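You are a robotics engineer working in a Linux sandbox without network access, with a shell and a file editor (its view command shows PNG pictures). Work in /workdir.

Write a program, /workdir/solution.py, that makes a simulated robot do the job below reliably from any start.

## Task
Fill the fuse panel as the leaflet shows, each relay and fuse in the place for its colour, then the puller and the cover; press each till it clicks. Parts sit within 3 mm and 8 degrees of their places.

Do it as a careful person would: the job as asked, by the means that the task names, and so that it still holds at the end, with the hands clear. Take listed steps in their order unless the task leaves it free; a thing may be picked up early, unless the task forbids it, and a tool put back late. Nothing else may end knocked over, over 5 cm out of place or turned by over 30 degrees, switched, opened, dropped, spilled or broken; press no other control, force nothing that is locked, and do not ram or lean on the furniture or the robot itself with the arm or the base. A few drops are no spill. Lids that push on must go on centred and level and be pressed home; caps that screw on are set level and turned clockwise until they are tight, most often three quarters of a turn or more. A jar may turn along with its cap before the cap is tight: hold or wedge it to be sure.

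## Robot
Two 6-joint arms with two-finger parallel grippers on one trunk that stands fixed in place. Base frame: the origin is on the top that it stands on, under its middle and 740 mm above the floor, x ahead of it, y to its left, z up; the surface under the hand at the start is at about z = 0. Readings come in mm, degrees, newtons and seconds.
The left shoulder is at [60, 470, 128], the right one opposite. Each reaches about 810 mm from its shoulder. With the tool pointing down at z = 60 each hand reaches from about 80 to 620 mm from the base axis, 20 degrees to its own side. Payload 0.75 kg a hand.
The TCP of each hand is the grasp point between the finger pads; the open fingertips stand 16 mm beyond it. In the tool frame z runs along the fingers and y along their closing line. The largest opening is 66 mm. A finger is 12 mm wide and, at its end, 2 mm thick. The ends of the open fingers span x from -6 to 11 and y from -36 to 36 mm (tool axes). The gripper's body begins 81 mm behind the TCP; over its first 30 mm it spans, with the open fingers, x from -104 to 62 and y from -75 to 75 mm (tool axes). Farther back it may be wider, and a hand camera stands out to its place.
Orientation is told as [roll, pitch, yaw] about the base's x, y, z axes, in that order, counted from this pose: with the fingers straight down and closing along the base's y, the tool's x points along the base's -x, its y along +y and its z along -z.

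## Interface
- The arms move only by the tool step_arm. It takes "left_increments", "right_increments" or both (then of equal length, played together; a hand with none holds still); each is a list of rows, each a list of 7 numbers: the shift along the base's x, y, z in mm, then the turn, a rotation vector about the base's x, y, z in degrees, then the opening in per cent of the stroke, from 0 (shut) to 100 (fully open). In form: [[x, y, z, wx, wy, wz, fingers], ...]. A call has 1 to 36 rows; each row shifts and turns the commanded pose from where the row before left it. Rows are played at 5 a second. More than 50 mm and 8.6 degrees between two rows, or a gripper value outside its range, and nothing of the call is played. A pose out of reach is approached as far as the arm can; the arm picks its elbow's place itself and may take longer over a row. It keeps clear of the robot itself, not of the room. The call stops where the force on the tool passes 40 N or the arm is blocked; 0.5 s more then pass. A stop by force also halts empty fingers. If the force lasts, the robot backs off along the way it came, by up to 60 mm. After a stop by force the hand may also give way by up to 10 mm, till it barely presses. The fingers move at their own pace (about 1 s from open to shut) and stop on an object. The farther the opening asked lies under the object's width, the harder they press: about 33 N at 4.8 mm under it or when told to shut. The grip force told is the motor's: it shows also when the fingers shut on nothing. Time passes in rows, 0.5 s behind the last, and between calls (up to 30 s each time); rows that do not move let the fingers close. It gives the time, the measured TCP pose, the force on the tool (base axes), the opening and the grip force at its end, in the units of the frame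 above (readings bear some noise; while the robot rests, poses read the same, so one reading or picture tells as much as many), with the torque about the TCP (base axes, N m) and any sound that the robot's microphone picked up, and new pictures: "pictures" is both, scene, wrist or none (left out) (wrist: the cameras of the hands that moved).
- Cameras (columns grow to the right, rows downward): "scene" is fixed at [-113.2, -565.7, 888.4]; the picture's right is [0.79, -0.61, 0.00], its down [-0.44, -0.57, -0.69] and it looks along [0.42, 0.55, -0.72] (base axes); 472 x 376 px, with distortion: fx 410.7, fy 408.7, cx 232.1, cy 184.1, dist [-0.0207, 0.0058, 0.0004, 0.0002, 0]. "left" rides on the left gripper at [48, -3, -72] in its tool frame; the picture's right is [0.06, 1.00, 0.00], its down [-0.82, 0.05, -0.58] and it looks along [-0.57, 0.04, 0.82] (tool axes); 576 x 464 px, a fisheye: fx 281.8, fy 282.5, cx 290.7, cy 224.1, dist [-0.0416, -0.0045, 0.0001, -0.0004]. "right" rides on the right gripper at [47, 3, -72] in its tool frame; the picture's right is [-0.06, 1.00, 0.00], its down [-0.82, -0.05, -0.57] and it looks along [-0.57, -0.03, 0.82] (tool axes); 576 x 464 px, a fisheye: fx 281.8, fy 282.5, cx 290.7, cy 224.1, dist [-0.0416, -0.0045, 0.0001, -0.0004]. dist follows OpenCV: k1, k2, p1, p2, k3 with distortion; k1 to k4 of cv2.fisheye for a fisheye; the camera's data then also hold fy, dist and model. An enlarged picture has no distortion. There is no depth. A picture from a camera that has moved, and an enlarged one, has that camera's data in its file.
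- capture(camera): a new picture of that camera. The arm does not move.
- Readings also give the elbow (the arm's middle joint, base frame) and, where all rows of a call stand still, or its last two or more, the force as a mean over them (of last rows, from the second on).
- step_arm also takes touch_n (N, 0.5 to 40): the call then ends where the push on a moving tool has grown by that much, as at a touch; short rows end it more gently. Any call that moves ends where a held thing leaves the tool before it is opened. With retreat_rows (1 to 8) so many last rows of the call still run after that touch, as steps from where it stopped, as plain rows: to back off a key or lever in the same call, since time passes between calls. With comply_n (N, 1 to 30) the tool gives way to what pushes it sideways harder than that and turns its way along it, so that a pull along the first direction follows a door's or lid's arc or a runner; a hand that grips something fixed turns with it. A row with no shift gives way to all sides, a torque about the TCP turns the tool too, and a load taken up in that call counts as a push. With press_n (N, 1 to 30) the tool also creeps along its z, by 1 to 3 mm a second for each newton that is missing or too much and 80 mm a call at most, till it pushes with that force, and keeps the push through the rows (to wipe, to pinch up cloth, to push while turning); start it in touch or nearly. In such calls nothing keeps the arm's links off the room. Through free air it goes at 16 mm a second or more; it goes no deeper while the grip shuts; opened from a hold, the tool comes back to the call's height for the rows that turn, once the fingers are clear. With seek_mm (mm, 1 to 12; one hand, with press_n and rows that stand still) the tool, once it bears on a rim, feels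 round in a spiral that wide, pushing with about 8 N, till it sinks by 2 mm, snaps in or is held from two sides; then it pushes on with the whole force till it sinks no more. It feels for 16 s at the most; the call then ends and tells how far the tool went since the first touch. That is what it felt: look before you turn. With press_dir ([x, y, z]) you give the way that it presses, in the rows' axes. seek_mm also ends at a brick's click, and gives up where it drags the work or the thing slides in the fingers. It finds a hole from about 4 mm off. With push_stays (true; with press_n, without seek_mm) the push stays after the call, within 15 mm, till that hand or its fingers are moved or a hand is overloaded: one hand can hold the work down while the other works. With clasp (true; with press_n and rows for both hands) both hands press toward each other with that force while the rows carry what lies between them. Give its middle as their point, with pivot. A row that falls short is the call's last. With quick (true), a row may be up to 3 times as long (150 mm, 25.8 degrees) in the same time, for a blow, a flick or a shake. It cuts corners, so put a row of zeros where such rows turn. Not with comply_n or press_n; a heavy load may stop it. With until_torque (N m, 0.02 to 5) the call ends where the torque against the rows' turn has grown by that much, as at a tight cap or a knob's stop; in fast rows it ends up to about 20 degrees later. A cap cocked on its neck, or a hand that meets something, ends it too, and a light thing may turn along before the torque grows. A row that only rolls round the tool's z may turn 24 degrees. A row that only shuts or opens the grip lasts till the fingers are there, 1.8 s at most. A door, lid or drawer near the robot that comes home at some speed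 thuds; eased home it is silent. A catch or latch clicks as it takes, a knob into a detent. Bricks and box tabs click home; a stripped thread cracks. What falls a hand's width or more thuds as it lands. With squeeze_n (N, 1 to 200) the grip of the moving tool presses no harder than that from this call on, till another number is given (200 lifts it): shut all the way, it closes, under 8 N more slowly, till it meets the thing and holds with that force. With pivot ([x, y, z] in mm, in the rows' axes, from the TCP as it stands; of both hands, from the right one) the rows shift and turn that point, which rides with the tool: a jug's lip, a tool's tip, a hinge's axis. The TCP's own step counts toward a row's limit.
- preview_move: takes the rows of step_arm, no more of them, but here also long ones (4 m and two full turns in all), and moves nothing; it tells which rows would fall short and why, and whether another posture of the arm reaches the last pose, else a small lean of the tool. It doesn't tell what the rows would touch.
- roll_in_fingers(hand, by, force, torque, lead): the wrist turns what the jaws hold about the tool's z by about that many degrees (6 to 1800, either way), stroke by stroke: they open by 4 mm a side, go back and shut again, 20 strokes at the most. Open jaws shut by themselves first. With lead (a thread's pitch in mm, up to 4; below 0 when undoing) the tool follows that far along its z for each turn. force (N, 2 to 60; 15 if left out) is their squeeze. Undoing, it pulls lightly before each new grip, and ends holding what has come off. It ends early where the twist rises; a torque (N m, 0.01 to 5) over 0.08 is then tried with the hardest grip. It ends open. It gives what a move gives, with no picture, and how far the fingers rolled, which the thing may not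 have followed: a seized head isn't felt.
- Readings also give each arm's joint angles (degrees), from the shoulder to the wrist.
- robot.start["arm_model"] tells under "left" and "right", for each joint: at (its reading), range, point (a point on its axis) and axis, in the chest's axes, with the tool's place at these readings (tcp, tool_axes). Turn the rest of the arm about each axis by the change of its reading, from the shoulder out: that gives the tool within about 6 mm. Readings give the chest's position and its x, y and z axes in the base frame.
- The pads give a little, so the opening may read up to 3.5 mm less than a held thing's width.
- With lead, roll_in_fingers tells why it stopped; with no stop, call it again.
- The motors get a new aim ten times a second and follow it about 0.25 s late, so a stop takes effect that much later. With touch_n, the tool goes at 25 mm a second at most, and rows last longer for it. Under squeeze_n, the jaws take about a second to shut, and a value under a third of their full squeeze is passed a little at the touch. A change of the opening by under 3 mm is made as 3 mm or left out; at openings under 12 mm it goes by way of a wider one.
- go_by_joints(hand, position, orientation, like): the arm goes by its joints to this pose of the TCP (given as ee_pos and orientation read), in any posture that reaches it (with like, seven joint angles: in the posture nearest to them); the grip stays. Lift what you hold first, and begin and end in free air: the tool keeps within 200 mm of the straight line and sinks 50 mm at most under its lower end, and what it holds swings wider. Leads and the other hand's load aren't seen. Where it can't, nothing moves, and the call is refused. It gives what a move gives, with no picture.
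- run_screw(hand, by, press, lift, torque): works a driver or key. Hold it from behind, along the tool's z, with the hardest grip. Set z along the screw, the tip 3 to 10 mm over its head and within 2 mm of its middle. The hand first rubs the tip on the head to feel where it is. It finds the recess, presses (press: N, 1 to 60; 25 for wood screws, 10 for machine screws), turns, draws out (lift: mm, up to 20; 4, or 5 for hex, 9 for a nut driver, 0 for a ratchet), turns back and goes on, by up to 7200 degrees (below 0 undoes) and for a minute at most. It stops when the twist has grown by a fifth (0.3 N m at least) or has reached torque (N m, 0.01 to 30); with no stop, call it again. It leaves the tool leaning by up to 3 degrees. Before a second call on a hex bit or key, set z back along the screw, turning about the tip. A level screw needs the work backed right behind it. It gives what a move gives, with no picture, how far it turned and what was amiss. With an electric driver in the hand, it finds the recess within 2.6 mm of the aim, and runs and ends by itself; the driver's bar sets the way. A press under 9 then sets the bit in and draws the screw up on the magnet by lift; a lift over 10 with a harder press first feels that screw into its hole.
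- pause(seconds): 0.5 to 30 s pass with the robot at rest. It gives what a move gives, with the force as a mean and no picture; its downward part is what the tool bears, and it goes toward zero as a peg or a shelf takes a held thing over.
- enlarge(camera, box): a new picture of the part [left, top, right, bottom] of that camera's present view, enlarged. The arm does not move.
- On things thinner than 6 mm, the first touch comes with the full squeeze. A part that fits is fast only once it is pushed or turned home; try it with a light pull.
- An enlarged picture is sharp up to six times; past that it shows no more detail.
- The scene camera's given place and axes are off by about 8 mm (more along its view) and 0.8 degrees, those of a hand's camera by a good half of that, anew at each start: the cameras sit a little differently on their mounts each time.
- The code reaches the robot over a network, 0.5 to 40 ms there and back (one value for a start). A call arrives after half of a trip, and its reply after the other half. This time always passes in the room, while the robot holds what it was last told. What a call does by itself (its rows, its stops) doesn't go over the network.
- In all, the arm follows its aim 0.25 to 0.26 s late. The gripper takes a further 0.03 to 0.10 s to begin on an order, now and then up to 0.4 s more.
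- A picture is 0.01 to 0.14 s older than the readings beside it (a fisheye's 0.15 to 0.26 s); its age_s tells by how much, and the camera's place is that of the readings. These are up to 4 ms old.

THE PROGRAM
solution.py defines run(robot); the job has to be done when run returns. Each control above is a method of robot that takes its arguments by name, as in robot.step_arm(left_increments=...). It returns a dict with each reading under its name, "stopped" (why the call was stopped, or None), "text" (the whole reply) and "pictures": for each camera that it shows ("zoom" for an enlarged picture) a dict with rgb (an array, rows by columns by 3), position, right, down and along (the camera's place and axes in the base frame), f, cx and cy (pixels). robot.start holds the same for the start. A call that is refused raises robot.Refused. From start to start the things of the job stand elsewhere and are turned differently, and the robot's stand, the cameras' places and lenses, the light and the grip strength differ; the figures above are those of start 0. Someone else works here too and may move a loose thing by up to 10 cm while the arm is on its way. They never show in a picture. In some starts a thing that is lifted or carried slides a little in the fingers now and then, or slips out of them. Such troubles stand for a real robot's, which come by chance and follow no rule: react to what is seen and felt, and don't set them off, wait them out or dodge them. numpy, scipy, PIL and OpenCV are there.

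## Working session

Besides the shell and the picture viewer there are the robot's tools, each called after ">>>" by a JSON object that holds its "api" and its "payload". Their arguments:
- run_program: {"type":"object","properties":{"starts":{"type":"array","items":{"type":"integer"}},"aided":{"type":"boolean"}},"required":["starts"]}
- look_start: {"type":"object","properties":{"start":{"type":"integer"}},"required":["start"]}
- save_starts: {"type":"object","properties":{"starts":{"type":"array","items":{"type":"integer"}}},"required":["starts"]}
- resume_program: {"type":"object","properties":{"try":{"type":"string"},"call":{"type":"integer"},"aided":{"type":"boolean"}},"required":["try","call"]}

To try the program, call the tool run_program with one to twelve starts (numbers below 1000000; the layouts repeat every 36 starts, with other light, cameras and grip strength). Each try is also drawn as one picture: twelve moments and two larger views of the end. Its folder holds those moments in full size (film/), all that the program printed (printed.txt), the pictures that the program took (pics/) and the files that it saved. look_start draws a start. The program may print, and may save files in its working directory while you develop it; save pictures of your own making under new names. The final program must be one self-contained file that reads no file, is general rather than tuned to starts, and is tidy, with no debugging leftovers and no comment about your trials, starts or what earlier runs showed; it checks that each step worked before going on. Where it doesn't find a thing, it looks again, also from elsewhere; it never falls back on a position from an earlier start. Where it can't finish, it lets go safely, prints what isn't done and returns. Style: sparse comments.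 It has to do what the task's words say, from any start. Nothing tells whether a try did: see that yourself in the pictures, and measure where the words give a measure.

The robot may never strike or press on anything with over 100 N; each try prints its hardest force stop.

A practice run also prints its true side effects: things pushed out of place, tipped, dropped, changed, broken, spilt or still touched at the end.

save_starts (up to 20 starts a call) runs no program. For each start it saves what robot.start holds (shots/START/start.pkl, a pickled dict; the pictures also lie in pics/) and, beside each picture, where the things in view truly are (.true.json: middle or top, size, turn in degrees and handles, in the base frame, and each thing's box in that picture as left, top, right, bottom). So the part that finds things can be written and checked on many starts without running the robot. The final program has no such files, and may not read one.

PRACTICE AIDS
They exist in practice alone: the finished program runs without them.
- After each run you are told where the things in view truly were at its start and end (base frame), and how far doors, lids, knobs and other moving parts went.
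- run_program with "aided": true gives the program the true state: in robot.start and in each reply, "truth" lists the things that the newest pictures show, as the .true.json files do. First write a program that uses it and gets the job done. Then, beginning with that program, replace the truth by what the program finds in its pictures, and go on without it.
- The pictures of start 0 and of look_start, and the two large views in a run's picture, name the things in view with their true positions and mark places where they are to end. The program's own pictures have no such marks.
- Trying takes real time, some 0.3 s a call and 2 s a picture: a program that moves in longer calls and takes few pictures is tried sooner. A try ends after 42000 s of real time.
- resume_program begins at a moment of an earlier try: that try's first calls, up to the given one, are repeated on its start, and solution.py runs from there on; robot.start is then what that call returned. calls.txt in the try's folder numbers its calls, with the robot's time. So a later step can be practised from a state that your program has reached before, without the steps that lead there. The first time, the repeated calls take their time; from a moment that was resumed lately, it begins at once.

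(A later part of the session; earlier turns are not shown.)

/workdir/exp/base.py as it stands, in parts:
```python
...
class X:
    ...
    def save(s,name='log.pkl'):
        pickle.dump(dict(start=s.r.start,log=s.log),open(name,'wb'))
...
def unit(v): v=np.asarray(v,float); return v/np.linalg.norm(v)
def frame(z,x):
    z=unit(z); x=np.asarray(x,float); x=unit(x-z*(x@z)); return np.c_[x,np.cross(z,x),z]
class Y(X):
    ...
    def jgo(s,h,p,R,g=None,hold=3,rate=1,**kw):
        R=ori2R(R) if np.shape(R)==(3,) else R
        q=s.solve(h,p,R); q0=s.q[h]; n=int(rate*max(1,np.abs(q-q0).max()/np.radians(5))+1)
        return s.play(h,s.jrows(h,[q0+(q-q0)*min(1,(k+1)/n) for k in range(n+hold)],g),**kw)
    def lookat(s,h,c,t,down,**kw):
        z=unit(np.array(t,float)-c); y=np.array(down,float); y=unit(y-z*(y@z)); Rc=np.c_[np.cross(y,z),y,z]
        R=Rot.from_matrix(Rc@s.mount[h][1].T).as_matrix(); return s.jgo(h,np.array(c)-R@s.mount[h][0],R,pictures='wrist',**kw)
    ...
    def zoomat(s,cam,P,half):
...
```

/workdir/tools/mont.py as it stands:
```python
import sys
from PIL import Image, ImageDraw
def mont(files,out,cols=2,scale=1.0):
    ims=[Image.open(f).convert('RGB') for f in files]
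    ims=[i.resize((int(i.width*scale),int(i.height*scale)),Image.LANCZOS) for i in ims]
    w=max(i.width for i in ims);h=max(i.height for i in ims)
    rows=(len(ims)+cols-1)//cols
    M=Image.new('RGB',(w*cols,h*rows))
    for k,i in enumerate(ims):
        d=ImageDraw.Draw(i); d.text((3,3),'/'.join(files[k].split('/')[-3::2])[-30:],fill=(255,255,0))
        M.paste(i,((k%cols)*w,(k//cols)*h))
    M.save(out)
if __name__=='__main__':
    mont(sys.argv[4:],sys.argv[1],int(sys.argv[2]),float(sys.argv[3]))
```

>>> {"api": "run_program", "payload": {"starts": [0]}}

```text
start 0: the program ran to its end; ended at 72 s after 37 calls; force stops 0; side effects: none; picture: runs/005_start0/film.png
truly, at the start (base frame, mm): cube relay middle [358.0, -73.0, 14.0], turned -9.0 degrees; cube relay middle [184.0, 73.0, 14.0], turned -81.0 degrees; cube relay middle [375.0, -182.0, 14.0], turned 4.0 degrees; slim relay middle [447.0, -7.0, 8.0], turned -70.0 degrees; slim relay middle [444.0, 69.0, 8.0], turned -119.0 degrees; maxi fuse middle [194.0, 184.0, 4.0], turned 137.0 degrees; maxi fuse middle [208.0, 126.0, 4.0], turned -42.0 degrees; maxi fuse middle [458.0, 130.0, 4.0], turned 3.0 degrees; maxi fuse middle [220.0, 449.0, 4.0], turned -51.0 degrees; maxi fuse middle [232.0, 249.0, 4.0], turned -95.0 degrees; maxi fuse middle [489.0, 226.0, 4.0], turned 23.0 degrees; maxi fuse middle [131.0, 237.0, 4.0], turned -169.0 degrees; maxi fuse middle [459.0, 345.0, 4.0], turned -113.0 degrees; fuse puller middle [266.0, -118.0, 25.0], turned -93.0 degrees; panel cover middle [361.0, 532.0, 38.0], turned 74.0 degrees; spare fuse middle [325.0, 318.0, 21.0], turned -90.0 degrees
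truly, at the end (base frame, mm): cube relay middle [358.0, -73.0, 14.0], turned -9.0 degrees; cube relay middle [184.0, 73.0, 14.0], turned -81.0 degrees; cube relay middle [375.0, -182.0, 14.0], turned 4.0 degrees; slim relay middle [447.0, -7.0, 8.0], turned -70.0 degrees; slim relay middle [444.0, 69.0, 8.0], turned -119.0 degrees; maxi fuse middle [194.0, 184.0, 4.0], turned 137.0 degrees; maxi fuse middle [208.0, 126.0, 4.0], turned -42.0 degrees; maxi fuse middle [458.0, 130.0, 4.0], turned 3.0 degrees; maxi fuse middle [220.0, 449.0, 4.0], turned -51.0 degrees; maxi fuse middle [232.0, 249.0, 4.0], turned -95.0 degrees; maxi fuse middle [489.0, 226.0, 4.0], turned 23.0 degrees; maxi fuse middle [131.0, 237.0, 4.0], turned -169.0 degrees; maxi fuse middle [459.0, 345.0, 4.0], turned -113.0 degrees; fuse puller middle [266.0, -118.0, 25.0], turned -93.0 degrees; panel cover middle [361.0, 532.0, 38.0], turned 74.0 degrees; relay carrier middle [212.0, -89.0, 8.0], turned -93.0 degrees
 [200.  -63.6 213.6] err [-0.9  1.4 -5.9] [-1.4 -0.2 -0.1] F [1.3, 3.9, -0.7] q [62.9, -8.4, 0.0, 114.2, 30.4, 38.0, 44.7] op 22.8 
left t 58.5 cmd [200.  -0. 150.] err [-3.1  2.4 -7.1] [ 0.6  0.8 -0.8] F [-0.9, 1.0, -2.0] q [66.7, 5.7, 0.0, 111.0, 39.8, 27.4, -53.8] op 29.0 
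right t 60.1 cmd [200.  -71.4 205.9] err [-0.1  1.3 -3.7] [-1.3  0.1 -0.3] F [2.6, 6.1, 2.5] q [62.0, -9.4, 0.0, 116.3, 32.0, 37.3, 42.8] op 22.8 
left t 60.1 cmd [200.  -0. 150.] err [-2.9  2.3 -6.8] [ 0.6  0.8 -0.8] F [-0.3, 0.7, -2.7] q [66.7, 5.7, 0.0, 111.0, 39.8, 27.4, -53.8] op 29.0 
right t 61.7 cmd [200.  -50.2 184.6] err [ 2.  -3.7 -1.6] [-1.  -0.1 -1. ] F [-0.9, -3.0, 1.7] q [63.3, -5.7, 0.0, 116.3, 33.5, 33.0, 41.8] op 22.8 
left t 61.7 cmd [200.  -0. 150.] err [-2.8  2.2 -6.6] [ 0.5  0.8 -0.8] F [-0.1, -1.4, -0.4] q [66.7, 5.7, 0.0, 111.0, 39.8, 27.4, -53.8] op 29.0 
right t 63.2 cmd [200.  -36.1 170.5] err [ 1.4 -4.9 -4.1] [-1.3  0.  -1. ] F [-2.4, -6.0, 0.4] q [64.4, -2.3, 0.0, 115.8, 35.0, 30.2, 40.5] op 22.8 
left t 63.2 cmd [200.  -0. 150.] err [-2.7  2.1 -6.3] [ 0.5  0.8 -0.8] F [0.6, -1.7, -1.6] q [66.7, 5.7, 0.0, 110.9, 39.8, 27.4, -53.8] op 29.0 
right t 64.8 cmd [200.  -29.  163.4] err [ 1.  -4.8 -3.6] [-1.2  0.  -1. ] F [-0.7, -4.6, -0.3] q [65.0, -0.7, 0.0, 115.3, 35.6, 28.9, 40.1] op 22.8 
left t 64.8 cmd [200.  -0. 150.] err [-2.6  2.1 -6.1] [ 0.5  0.8 -0.8] F [0.4, -1.2, -0.1] q [66.7, 5.7, 0.0, 110.9, 39.8, 27.4, -53.8] op 29.0 
right t 66.4 cmd [200.  -21.9 156.4] err [ 1.3 -5.2 -3.6] [-1.2  0.  -1. ] F [-1.5, -5.6, 0.2] q [65.5, 1.0, 0.0, 114.6, 36.3, 27.9, 39.5] op 22.8 
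left t 66.4 cmd [200.  -0. 150.] err [-2.5  2.1 -6. ] [ 0.5  0.8 -0.8] F [0.2, -1.2, -1.3] q [66.7, 5.7, 0.0, 110.9, 39.8, 27.4, -53.8] op 29.0 
right t 68.0 cmd [200.  -18.4 152.8] err [ 1.4 -5.6 -4.8] [-1.3  0.  -1. ] F [-2.9, -5.3, 0.4] q [65.7, 1.9, 0.0, 114.5, 36.9, 27.2, 38.9] op 22.8 
left t 68.0 cmd [200.  -0. 150.] err [-2.5  2.1 -5.9] [ 0.5  0.8 -0.8] F [0.9, -1.1, -1.3] q [66.7, 5.7, 0.0, 110.9, 39.8, 27.4, -53.8] op 29.0 
right t 69.6 cmd [200.  -14.8 149.3] err [ 1.2 -5.6 -4.6] [-1.3  0.  -1. ] F [-2.5, -6.3, -0.8] q [66.0, 2.7, 0.0, 114.2, 37.1, 26.7, 38.8] op 22.8 
left t 69.6 cmd [200.  -0. 150.] err [-2.4  1.9 -5.8] [ 0.5  0.8 -0.8] F [0.4, -1.7, -1.3] q [66.7, 5.6, 0.0, 110.9, 39.8, 27.4, -53.8] op 29.0 
right t 71.7 cmd [200.  -84.9 234.9] err [-0.6  2.  -4.8] [-1.3 -0.4 -0. ] F [0.9, 4.7, 0.1] q [60.9, -12.9, 0.0, 114.3, 29.4, 42.6, 45.3] op 22.8 
52.612443923950195
```

```bash
cd /workdir; p=runs/005_start0/pics; ls $p/*.png | xargs -n1 basename | tr '\n' ' '; z=($p/*zoom.png); python3 tools/mont.py v/a.png 3 1.0 ${z[1]} ${z[2]} ${z[3]} ${z[5]} ${z[6]} ${z[7]}; l=($p/*left.png); r=($p/*right.png); python3 tools/mont.py v/b.png 3 1.0 ${l[-2]} ${r[-2]} ${z[-2]} ${l[-1]} ${r[-1]} ${z[-1]}
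```

```text
000_left.png 000_right.png 000_scene.png 001_left.png 001_scene.png 002_zoom.png 004_right.png 006_zoom.png 007_left.png 007_scene.png 008_zoom.png 009_zoom.png 010_left.png 010_scene.png 011_zoom.png 012_left.png 012_scene.png 013_zoom.png 014_zoom.png 015_left.png 015_scene.png 016_zoom.png 023_right.png 023_scene.png 026_right.png 026_scene.png 028_zoom.png 039_right.png 039_scene.png 041_zoom.png 
```

View /workdir/v/a.png

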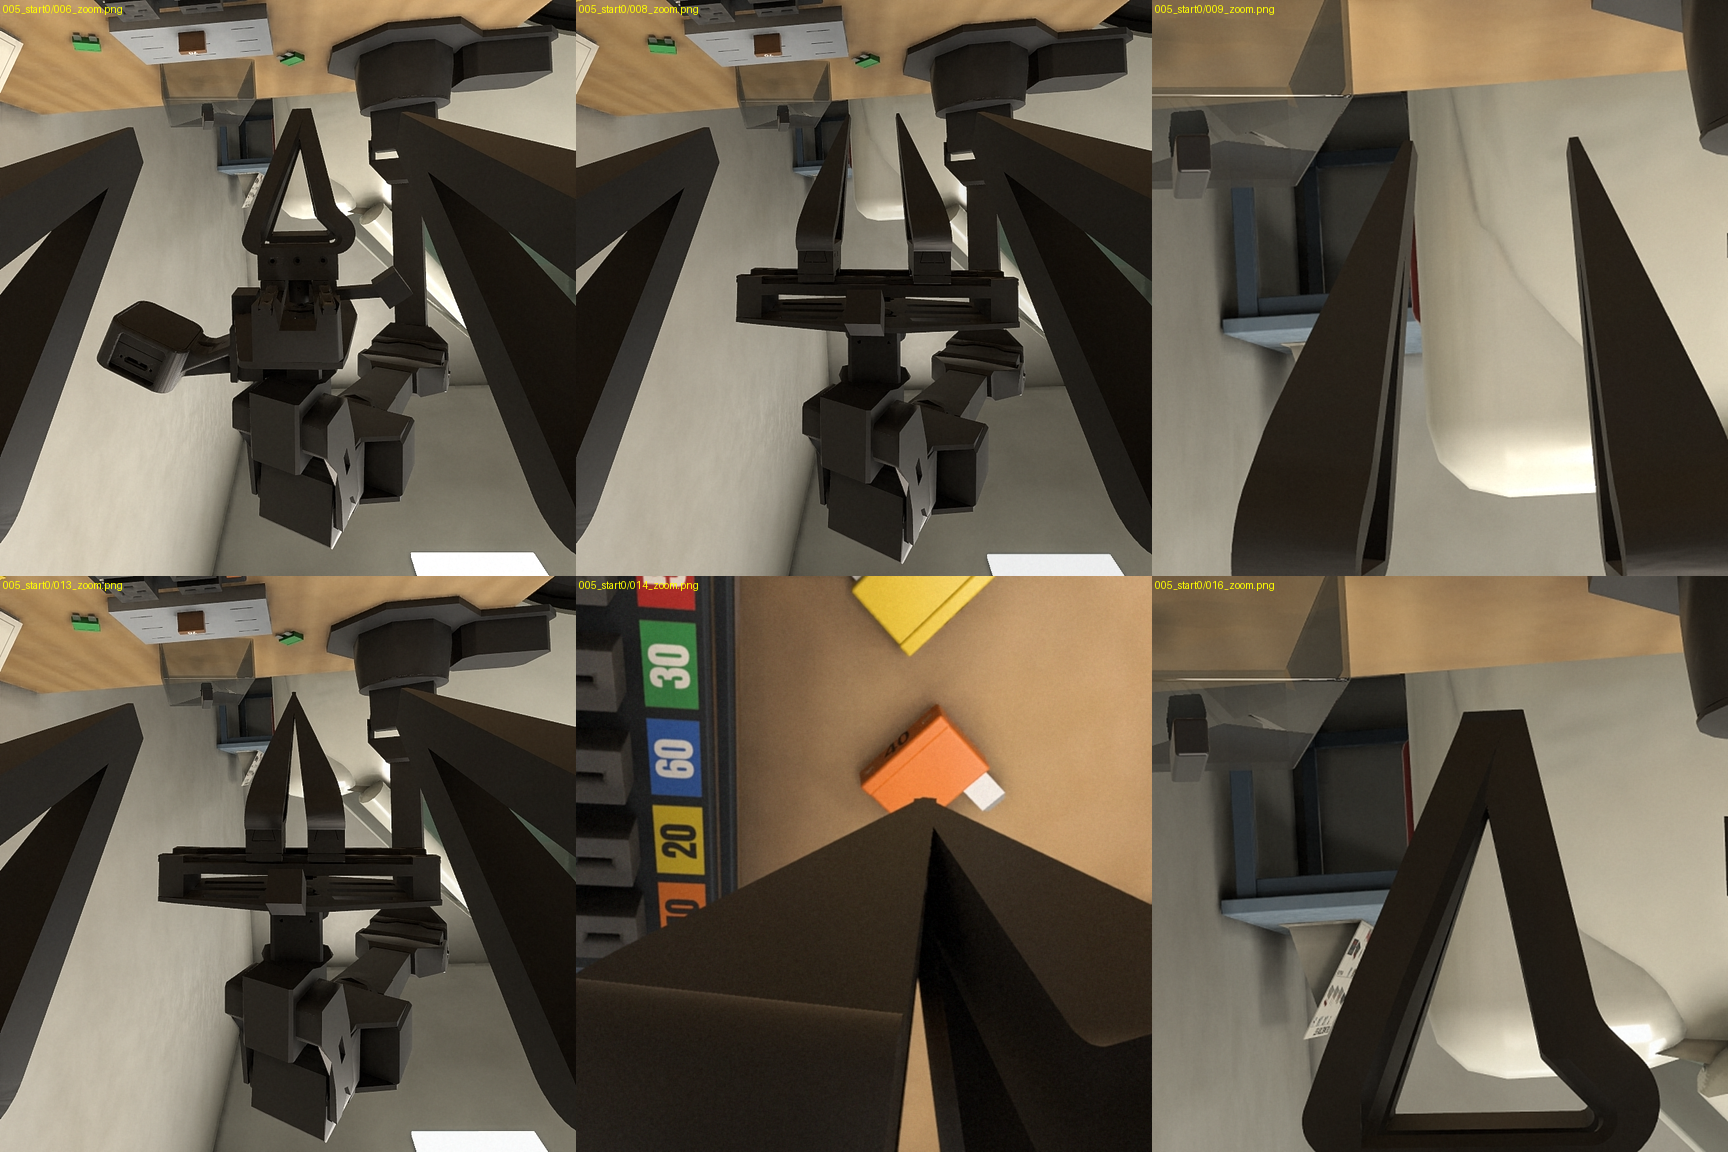

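View /workdir/v/b.png

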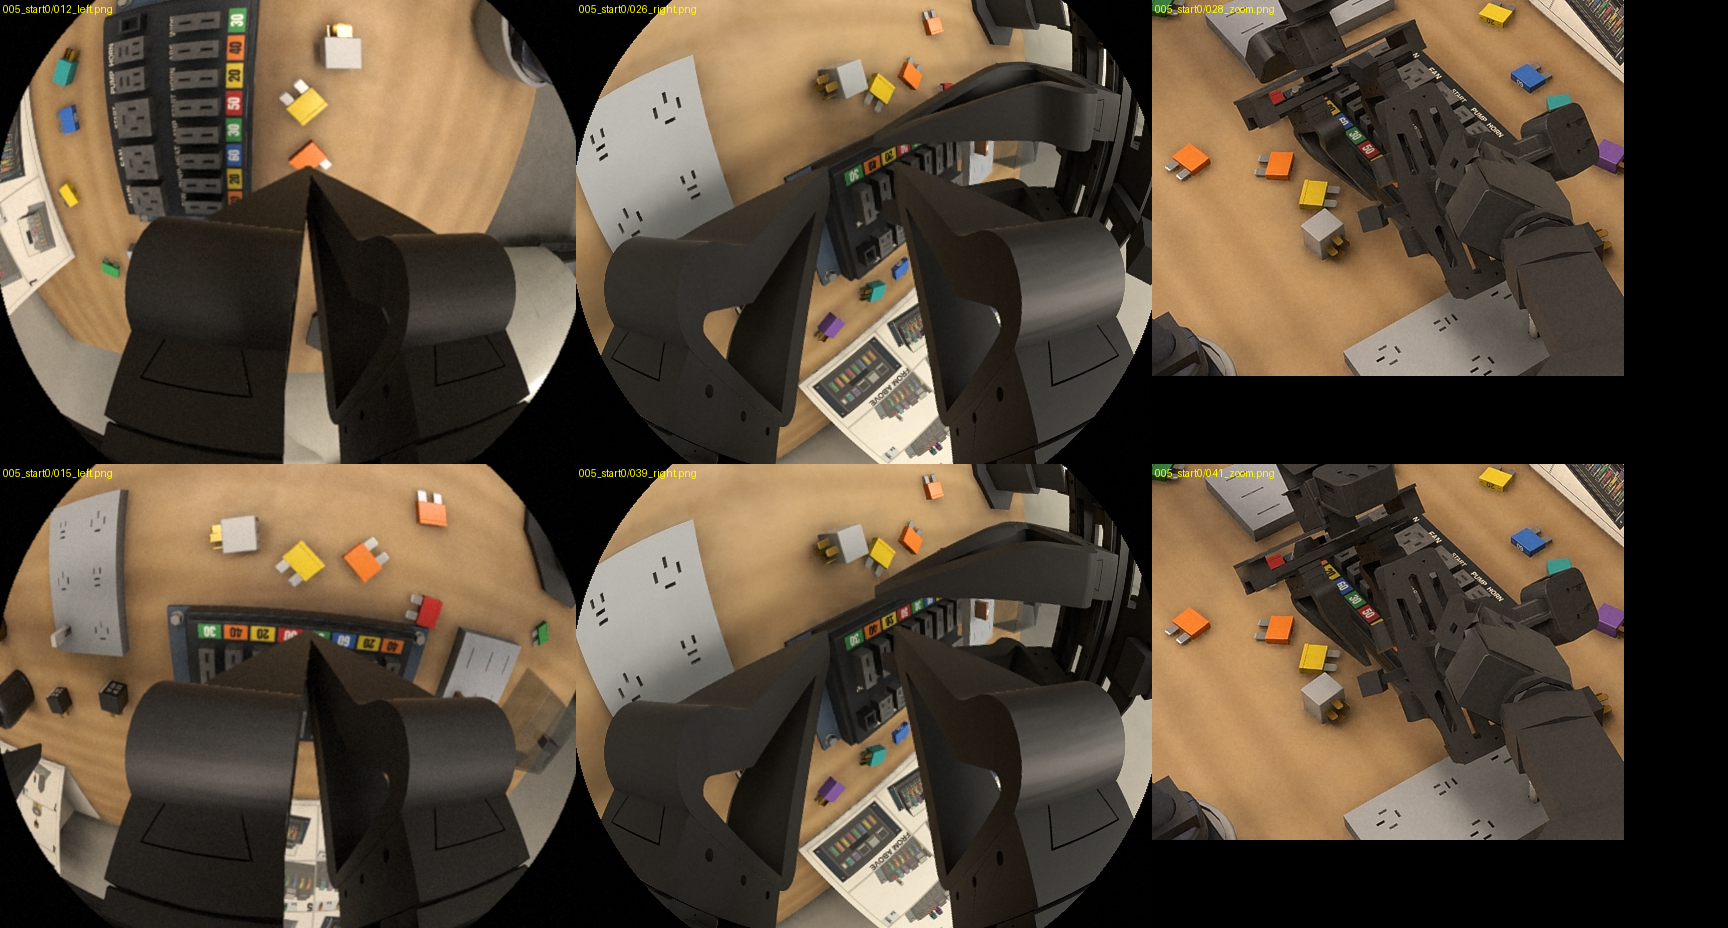

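```bash
cd /workdir
cat > exp/cam.py <<'EOF'
import numpy as np, cv2
class Cam:
    def __init__(s,p):
        s.rgb=p['rgb']; s.f=np.array([p['f'],p.get('fy',p['f'])]); s.c=np.array([p['cx'],p['cy']]); s.model=p.get('model'); s.k=p.get('dist')
        u,_,vt=np.linalg.svd(np.c_[p['right'],p['down'],p['along']]); s.R=u@vt; s.t=np.array(p['position'],float)
    def proj(s,v):
        if s.model=='fisheye':
            r=np.hypot(v[...,0],v[...,1])+1e-12; th=np.arctan2(r,v[...,2]); t2=th*th; k=s.k
            return v[...,:2]*(th*(1+t2*(k[0]+t2*(k[1]+t2*(k[2]+t2*k[3]))))/r)[...,None]*s.f+s.c
        u=v[...,:2]/v[...,2:]
        if s.model=='radial':
            k=s.k; x,y=u[...,0],u[...,1]; r2=x*x+y*y; g=1+r2*(k[0]+r2*(k[1]+r2*k[4]))
            u=np.stack([x*g+2*k[2]*x*y+k[3]*(r2+2*x*x),y*g+k[2]*(r2+2*y*y)+2*k[3]*x*y],-1)
        return u*s.f+s.c
    def ray(s,u):
        m=(np.asarray(u,float)-s.c)/s.f
        if s.model=='fisheye':
            r=np.hypot(m[...,0],m[...,1])+1e-12; th=r.copy(); k=s.k
            for _ in range(8): t2=th*th; th=r/(1+t2*(k[0]+t2*(k[1]+t2*(k[2]+t2*k[3]))))
            return np.concatenate([m*(np.sin(th)/r)[...,None],np.cos(th)[...,None]],-1)
        v=np.concatenate([m,np.ones(m.shape[:-1]+(1,))],-1)
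        if s.model=='radial':
            for _ in range(6): v[...,:2]+=m-(s.proj(v)-s.c)/s.f
        return v/np.linalg.norm(v,axis=-1,keepdims=True)
EOF
cat > exp/sfm.py <<'EOF'
import sys; sys.path.insert(0,'/workdir/exp')
from base import *; from cam import *
from scipy.optimize import least_squares
from scipy.sparse import lil_matrix
d=pickle.load(open('/workdir/runs/004_start0/log.pkl','rb'))
pics=[p for r in d['log'][2:] for p in r.get('pictures',{}).values()]
cams=[Cam(p) for p in pics]; G=[i//3 for i in range(len(cams))]
sift=cv2.SIFT_create(contrastThreshold=.02); F=[]
for c in cams:
    k,de=sift.detectAndCompute(cv2.cvtColor(c.rgb,cv2.COLOR_RGB2GRAY),None); u=np.array([q.pt for q in k])-.25
    v=c.ray(u)@c.R.T; P=c.t+v*((25-c.t[2])/v[:,2])[:,None]
    F.append((u,de,P))
obs=[];pts=[]
for i in range(len(cams)):
    for j in range(i):
        if G[i]==G[j] or i%3==0 or j%3==0: continue
        m=cv2.BFMatcher().knnMatch(F[i][1],F[j][1],k=2)
        m=[a for a,b in m if a.distance<.7*b.distance and np.linalg.norm(F[i][2][a.queryIdx]-F[j][2][a.trainIdx])<25]
        if len(m)<12: continue
        A=np.array([F[i][2][a.queryIdx][:2] for a in m]);B=np.array([F[j][2][a.trainIdx][:2] for a in m])
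        H,inl=cv2.findHomography(A,B,cv2.RANSAC,6)
        for a,ok in zip(m,inl):
            if ok: obs+=[(i,len(pts),*F[i][0][a.queryIdx]),(j,len(pts),*F[j][0][a.trainIdx])]; pts.append(F[i][2][a.queryIdx])
obs=np.array(obs);pts=np.array(pts);print(len(pts))
rays=np.array([cams[int(o[0])].ray(o[2:]) for o in obs]); ci=np.array(G)[obs[:,0].astype(int)]; ff=np.array([cams[int(o[0])].f[0] for o in obs])
Rr=np.array([cams[3*g].R for g in range(6)]);tr=np.array([cams[3*g].t for g in range(6)])
def poses(x): x=x.reshape(6,6); return Rot.from_rotvec(x[:,:3]/100).as_matrix()@Rr,tr+x[:,3:]
def res(x,full=False):
    R,t=poses(x); w=np.einsum('nij,nj->ni',R[ci],rays); a,b=w[::2],w[1::2]; bl=t[ci[1::2]]-t[ci[::2]]
    n=np.cross(a,b); nn=np.linalg.norm(n,axis=1); dist=(n*bl).sum(1)/nn
    la=(np.cross(bl,b)*n).sum(1)/nn**2
    if full: return t[ci[::2]]+a*la[:,None],dist/np.abs(la)*600,nn
    return np.r_[dist/np.maximum(np.abs(la),50)*600,x*.01]
o=least_squares(res,np.zeros(36),loss='soft_l1',f_scale=.3); o=least_squares(res,o.x,loss='cauchy',f_scale=.3)
P,e,nn=res(o.x,True); ok=(np.abs(e)<.5)&(nn>.15); print(ok.sum(),np.median(np.abs(e))); print(np.round(o.x.reshape(6,6)*[.573,.573,.573,1,1,1],2))
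P=P[ok]; rng=np.random.default_rng(0); best=(0,)
for _ in range(2000):
    q=P[rng.choice(len(P),3,False)]; n=np.cross(q[1]-q[0],q[2]-q[0]); 
    if np.linalg.norm(n)<100: continue
    n=unit(n); k=np.abs((P-q[0])@n)<.3
    if k.sum()>best[0]: best=(k.sum(),k)
Q=P[best[1]]; c=Q.mean(0); n=np.linalg.svd(Q-c)[2][2]; n*=np.sign(n[2]); print(best[0],c,n)
h=(P-c)@n; H,b=np.histogram(h,np.arange(-32,20,.5)); print([(float(x+.25),int(y)) for x,y in zip(b,H) if y>3])
R,t=poses(o.x); W=frame(n,[1,0,0]); pickle.dump((W.T@R,(t-c)@W),open('/workdir/exp/sfm.pkl','wb'))
# ortho views
R,t=W.T@R,(t-c)@W
def ortho(z,ids,s=6):
    yy,xx=np.meshgrid(np.arange(130,-130,-1/s),np.arange(90,-60,-1/s)); P=np.stack([xx,yy,np.full_like(xx,z)],-1); acc=[]
    for i in ids:
        u=cams[i].proj((P-t[G[i]])@R[G[i]]).astype(np.float32); acc.append(cv2.remap(cams[i].rgb,u[...,0],u[...,1],cv2.INTER_LINEAR))
    return np.max(acc,0)
cv2.imwrite('/workdir/v/a.png',np.vstack([ortho(0,[1,7,16]),])[...,::-1])
EOF
python3 exp/sfm.py
```

```text
4019
1625 0.29659127418955356
[[-0.59 -0.19 -0.98  1.17 -2.91  1.67]
 [-0.19 -0.06 -0.49  3.21 -1.53 -0.73]
 [ 0.47  0.2   0.03 -4.23  0.91 -1.44]
 [ 0.47  0.28 -0.48 -5.26  2.87 -1.51]
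 [-0.04  0.12 -0.55 -1.7  -1.77  0.3 ]
 [-0.51 -0.55 -0.36  6.97  2.41  1.71]]
888 [307.624713   146.06566766  32.64332748] [-0.05050251 -0.01495704  0.99861193]
[(-29.25, 4), (-27.25, 4), (-23.25, 4), (-22.75, 5), (-19.75, 4), (-1.25, 6), (-0.75, 129), (-0.25, 579), (0.25, 630), (0.75, 85), (1.25, 9), (1.75, 6), (2.25, 6), (10.75, 14), (11.25, 24), (11.75, 30), (12.25, 16), (12.75, 12), (13.25, 6)]
```

View /workdir/v/a.png

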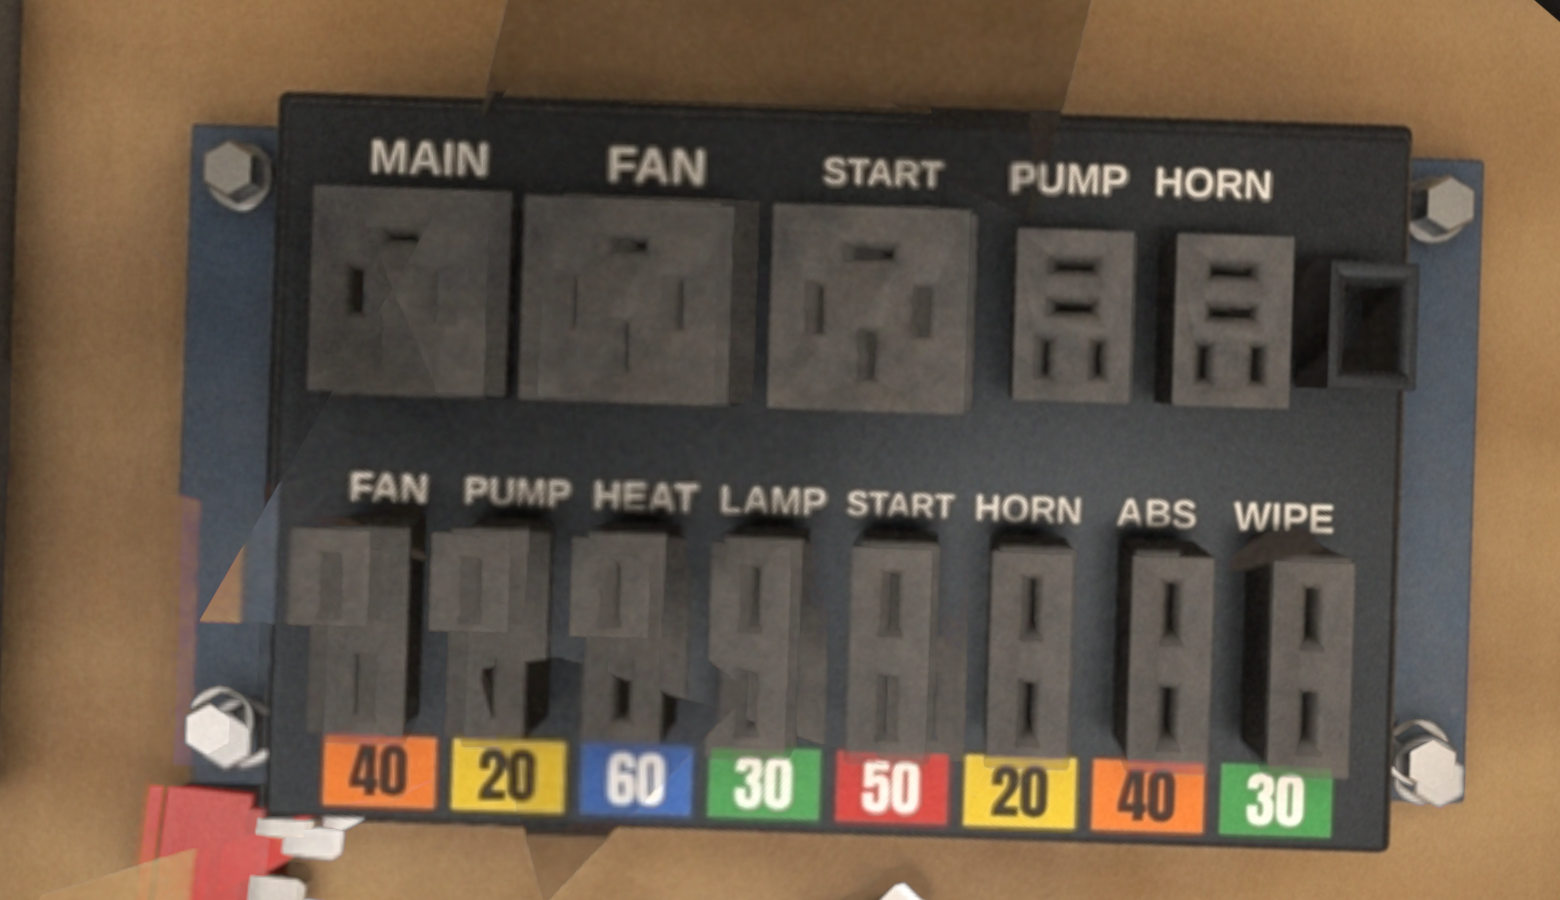

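```bash
cd /workdir; python3 - <<'EOF'
import json,glob,collections
N=collections.defaultdict(list)
for f in glob.glob('/workdir/shots/*/pics/*.true.json'):
    for t in json.load(open(f))['things']: N[t['name']].append((int(f.split('/')[3]),t))
for n,l in N.items():
    print(n,len(l),{k:v for k,v in l[0][1].items() if k!='box'})
    if n[:4] not in('cube','slim','maxi','fuse','pane','spar') or n in('fuse panel','fuse carrier'): print('    ',sorted({(s,tuple(map(int,t['centre'])),int(t['yaw'])) for s,t in l}))
EOF
cat exp/base.py - > solution.py <<'EOF'
def run(robot):
    x=Y(robot); t0=time.time()
    def v(h,c,t,down,*halves):
        try: x.lookat(h,np.array(c,float),t,down)
        except ValueError as e: print(e); return
        for a in halves: x.zoomat(h,t,a)
    try:
        x.jgo('left',[300,400,260],[0,0,0])
        v('left',[330,520,290],[361,532,38],[1,0,0],140)
        v('left',[220,420,230],[361,532,38],[0,0,1],150)
        v('left',[330,330,210],[361,532,38],[0,0,1],150)
        v('left',[250,330,200],[325,320,10],[1,0,0],150)
        v('left',[200,260,150],[325,130,25],[0,0,1],170,90)
        v('left',[150,130,150],[325,130,25],[0,0,1],170)
        v('left',[130,260,130],[131,237,4],[1,0,0],50)
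        v('left',[150,160,125],[194,184,4],[1,1,0],50)
        v('left',[170,110,130],[184,73,14],[1,-1,0],60)
        v('left',[400,130,150],[444,69,8],[1,-1,0],50)
        x.jgo('left',[300,400,260],[0,0,0])
        x.jgo('right',[300,-250,250],[0,0,0])
        v('right',[220,-60,130],[184,73,14],[0,0,1],35)
        v('right',[200,-20,150],[184,73,14],[0,0,1],40)
        v('right',[270,-60,170],[325,130,25],[0,0,1],150,70)
        v('right',[215,-125,160],[266,-118,25],[1,0,0],50,150)
        v('right',[250,-200,160],[266,-118,25],[0,0,1],50)
        v('right',[270,-80,140],[358,-73,14],[0,0,1],50)
        v('right',[400,-70,150],[447,-7,8],[0,1,0],40)
        v('right',[400,0,160],[444,69,8],[0,1,0],40)
        x.zoomat('scene',[266,-118,25],30)
    finally:
        x.save(); print(time.time()-t0)
EOF
```

```text
cube relay 180 {'name': 'cube relay', 'centre': [449.0, -41.0, 14.0], 'size': [28.0, 28.0, 38.0], 'yaw': 119.0, 'tilt': 90, 'foot_top_z': [0.0, 28.0]}
slim relay 120 {'name': 'slim relay', 'centre': [472.0, -140.0, 8.0], 'size': [15.0, 23.0, 38.0], 'yaw': 40.0, 'tilt': 90, 'foot_top_z': [0.0, 15.0]}
maxi fuse 480 {'name': 'maxi fuse', 'centre': [228.0, 148.0, 4.0], 'size': [9.0, 29.0, 33.0], 'yaw': -93.0, 'tilt': 88, 'foot_top_z': [-1.0, 9.0]}
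fuse puller 60 {'name': 'fuse puller', 'centre': [243.0, -202.0, 25.0], 'size': [8.0, 13.0, 42.0], 'yaw': -108.0, 'tilt': 0, 'foot_top_z': [4.0, 46.0]}
panel cover 60 {'name': 'panel cover', 'centre': [310.0, 465.0, 38.0], 'size': [202.0, 132.0, 76.0], 'yaw': -3.0, 'tilt': 0, 'foot_top_z': [0.0, 76.0]}
spare fuse 27 {'name': 'spare fuse', 'centre': [325.0, 218.0, 21.0], 'size': [9.0, 29.0, 33.0], 'yaw': -90.0, 'tilt': 0, 'foot_top_z': [5.0, 38.0]}
relay carrier 21 {'name': 'relay carrier', 'centre': [318.0, -180.0, 8.0], 'size': [100.0, 168.0, 16.0], 'yaw': -88.0, 'tilt': 0, 'foot_top_z': [0.0, 16.0]}
     [(1, (332, -174, 8), -90), (2, (325, -180, 8), -90), (7, (318, -134, 8), -87), (8, (318, -180, 8), -88), (9, (298, -173, 8), -94), (12, (256, -253, 8), -75), (17, (330, -85, 8), -90)]
filter cap 12 {'name': 'filter cap', 'centre': [365.0, -350.0, 47.0], 'size': [67.0, 67.0, 93.0], 'yaw': -90.0, 'tilt': 0, 'foot_top_z': [0.0, 93.0]}
     [(6, (365, -350, 47), -90), (16, (365, -300, 47), -90), (18, (315, -450, 47), -90), (19, (315, -350, 47), -90)]
```

>>> {"api": "run_program", "payload": {"starts": [0]}}

```text
start 0: the program ran to its end; ended at 72 s after 41 calls; force stops 1, the hardest at 46 N; side effects: none; picture: runs/006_start0/film.png
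truly, at the start (base frame, mm): cube relay middle [358.0, -73.0, 14.0], turned -9.0 degrees; cube relay middle [184.0, 73.0, 14.0], turned -81.0 degrees; cube relay middle [375.0, -182.0, 14.0], turned 4.0 degrees; slim relay middle [447.0, -7.0, 8.0], turned -70.0 degrees; slim relay middle [444.0, 69.0, 8.0], turned -119.0 degrees; maxi fuse middle [194.0, 184.0, 4.0], turned 137.0 degrees; maxi fuse middle [208.0, 126.0, 4.0], turned -42.0 degrees; maxi fuse middle [458.0, 130.0, 4.0], turned 3.0 degrees; maxi fuse middle [220.0, 449.0, 4.0], turned -51.0 degrees; maxi fuse middle [232.0, 249.0, 4.0], turned -95.0 degrees; maxi fuse middle [489.0, 226.0, 4.0], turned 23.0 degrees; maxi fuse middle [131.0, 237.0, 4.0], turned -169.0 degrees; maxi fuse middle [459.0, 345.0, 4.0], turned -113.0 degrees; fuse puller middle [266.0, -118.0, 25.0], turned -93.0 degrees; panel cover middle [361.0, 532.0, 38.0], turned 74.0 degrees; spare fuse middle [325.0, 318.0, 21.0], turned -90.0 degrees
truly, at the end (base frame, mm): cube relay middle [358.0, -73.0, 14.0], turned -9.0 degrees; cube relay middle [184.0, 73.0, 14.0], turned -81.0 degrees; cube relay middle [375.0, -182.0, 14.0], turned 4.0 degrees; slim relay middle [447.0, -7.0, 8.0], turned -70.0 degrees; slim relay middle [444.0, 69.0, 8.0], turned -119.0 degrees; maxi fuse middle [194.0, 184.0, 4.0], turned 137.0 degrees; maxi fuse middle [208.0, 126.0, 4.0], turned -42.0 degrees; maxi fuse middle [458.0, 130.0, 4.0], turned 3.0 degrees; maxi fuse middle [220.0, 449.0, 4.0], turned -51.0 degrees; maxi fuse middle [232.0, 249.0, 4.0], turned -95.0 degrees; maxi fuse middle [489.0, 226.0, 4.0], turned 23.0 degrees; maxi fuse middle [131.0, 237.0, 4.0], turned -169.0 degrees; maxi fuse middle [459.0, 345.0, 4.0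], turned -113.0 degrees; fuse puller middle [266.0, -118.0, 25.0], turned -93.0 degrees; panel cover middle [361.0, 532.0, 38.0], turned 74.0 degrees; relay carrier middle [212.0, -89.0, 8.0], turned -93.0 degrees
.2, 8.6, 77.9, 20.3] op 66.0 
left t 19.9 cmd [248.4 209.7  99.1] err [-1.1  2.4  0.3] [-0.1  0.1  0.4] F [3.9, -5.1, -0.5] q [56.2, -13.2, 0.0, 132.5, -5.2, 41.2, 10.3] op 66.0 
left t 24.2 cmd [219.1 130.   98.1] err [-0.5  5.5  0.7] [ 0.8 -0.8  0.1] F [-0.3, 5.6, -0.7] q [75.0, 4.3, 0.0, 112.8, -22.6, 60.4, 82.2] op 66.0 
left t 28.0 cmd [128.6 244.5  45. ] err [-1.3  1.7  2.7] [ 0.7 -1.   0.2] F [1.6, -3.5, -1.6] q [47.6, -0.3, 0.0, 136.7, 33.6, 66.1, 21.1] op 66.0 
left t 32.3 cmd [177.7 174.4  44.4] err [-3.6  6.3 -0.3] [ 2.1 -0.2 -0. ] F [1.8, -0.7, -3.1] q [62.0, -2.0, 0.0, 131.7, 15.0, 42.7, 92.3] op 66.0 
left t 36.8 cmd [178.4  85.3  47.6] err [-0.4  4.4  1.3] [-0.  -0.2  0.9] F [-1.7, 4.7, 0.0] q [65.9, 24.3, 0.0, 93.5, 14.0, 76.9, 12.1] op 66.0 
left t 38.5 cmd [422.3  98.5  72.7] err [-175.6  -28.7  -11.1] [ 4.9  9.6 -3.4] F [5.0, -7.5, 5.4] q [59.7, 32.4, 0.0, 77.1, 11.8, 86.7, 5.4] op 65.8 stopped in row 6 (left hand): the force on the tool passed its limit at 46 N (the readings are from after the stop); the commanded pose is now the measured one
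left t 42.3 cmd [300. 400. 260.] err [-177.5  -27.5   -4.8] [-3.4  9.2 -3.1] F [2.6, -2.5, 2.8] q [42.3, -43.7, 0.0, 121.0, 9.0, 107.3, 41.5] op 66.0 
right t 45.3 cmd [ 300. -250.  250.] err [ 0.9 -1.8 -5.2] [-1.3  0.5  0.3] F [1.6, 1.1, -1.1] q [42.5, -5.6, 0.0, 93.4, -0.6, 93.6, 42.2] op 66.0 
right t 50.1 cmd [203.3   2.2  73.4] err [ 2.3 -6.9 -3.1] [-0.3  0.6 -0.5] F [-1.5, -5.0, 0.0] q [68.9, 22.8, 0.0, 90.4, 10.9, 55.8, -44.2] op 66.0 
right t 52.4 cmd [192.1  26.7  78.5] err [ 1.5 -5.9 -3.5] [-0.4  0.2 -0. ] F [-3.0, -10.7, -1.2] q [74.8, 34.5, 0.0, 68.3, -0.1, 78.0, -28.4] op 66.0 
right t 54.6 cmd [289.1   5.4 117.8] err [ -1.4  -1.3 -12.5] [-1.3  0.4  0.8] F [5.1, 9.2, -0.1] q [63.0, 24.6, 0.0, 80.9, 4.0, 57.7, -16.6] op 66.0 
right t 58.6 cmd [ 243.6 -121.    79.2] err [-1.1  0.5 -4.8] [-1.3 -0.3  0.9] F [3.6, 6.3, -1.4] q [56.2, 17.0, 0.0, 98.5, 13.2, 71.9, 46.7] op 66.0 
right t 62.7 cmd [ 258.5 -157.3   86.1] err [ 1.3 -2.1 -2.8] [-0.3  0.5 -0.5] F [4.3, 6.1, -1.0] q [57.8, 10.3, 0.0, 105.4, -1.1, 68.1, -23.7] op 66.0 
right t 66.9 cmd [317.6 -76.4  68.7] err [-4.  -3.6 -1.9] [-1.2 -0.4  0.5] F [-4.6, -7.8, 0.0] q [57.3, 26.4, 0.0, 83.8, -0.8, 70.7, 49.1] op 66.0 
right t 71.6 cmd [425.2 -38.4  74.4] err [-2.6 -1.5 -5.1] [-0.   0.9  0.3] F [-7.2, -11.7, -0.8] q [57.3, 48.2, 0.0, 47.2, -21.3, 86.2, -32.8] op 66.0 
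no ik right [422.18773265  32.60458702  83.85057173]
66.03961277008057
```

```bash
cd /workdir; p=runs/006_start0/pics; z=($p/*zoom.png); echo ${#z[@]}; python3 tools/mont.py v/a.png 3 1.0 ${z[0]} ${z[1]} ${z[2]} ${z[5]} ${z[7]} ${z[9]}; python3 tools/mont.py v/b.png 3 1.0 ${z[11]} ${z[14]} ${z[15]} ${z[17]} ${z[18]} ${z[19]}
```

```text
21
```

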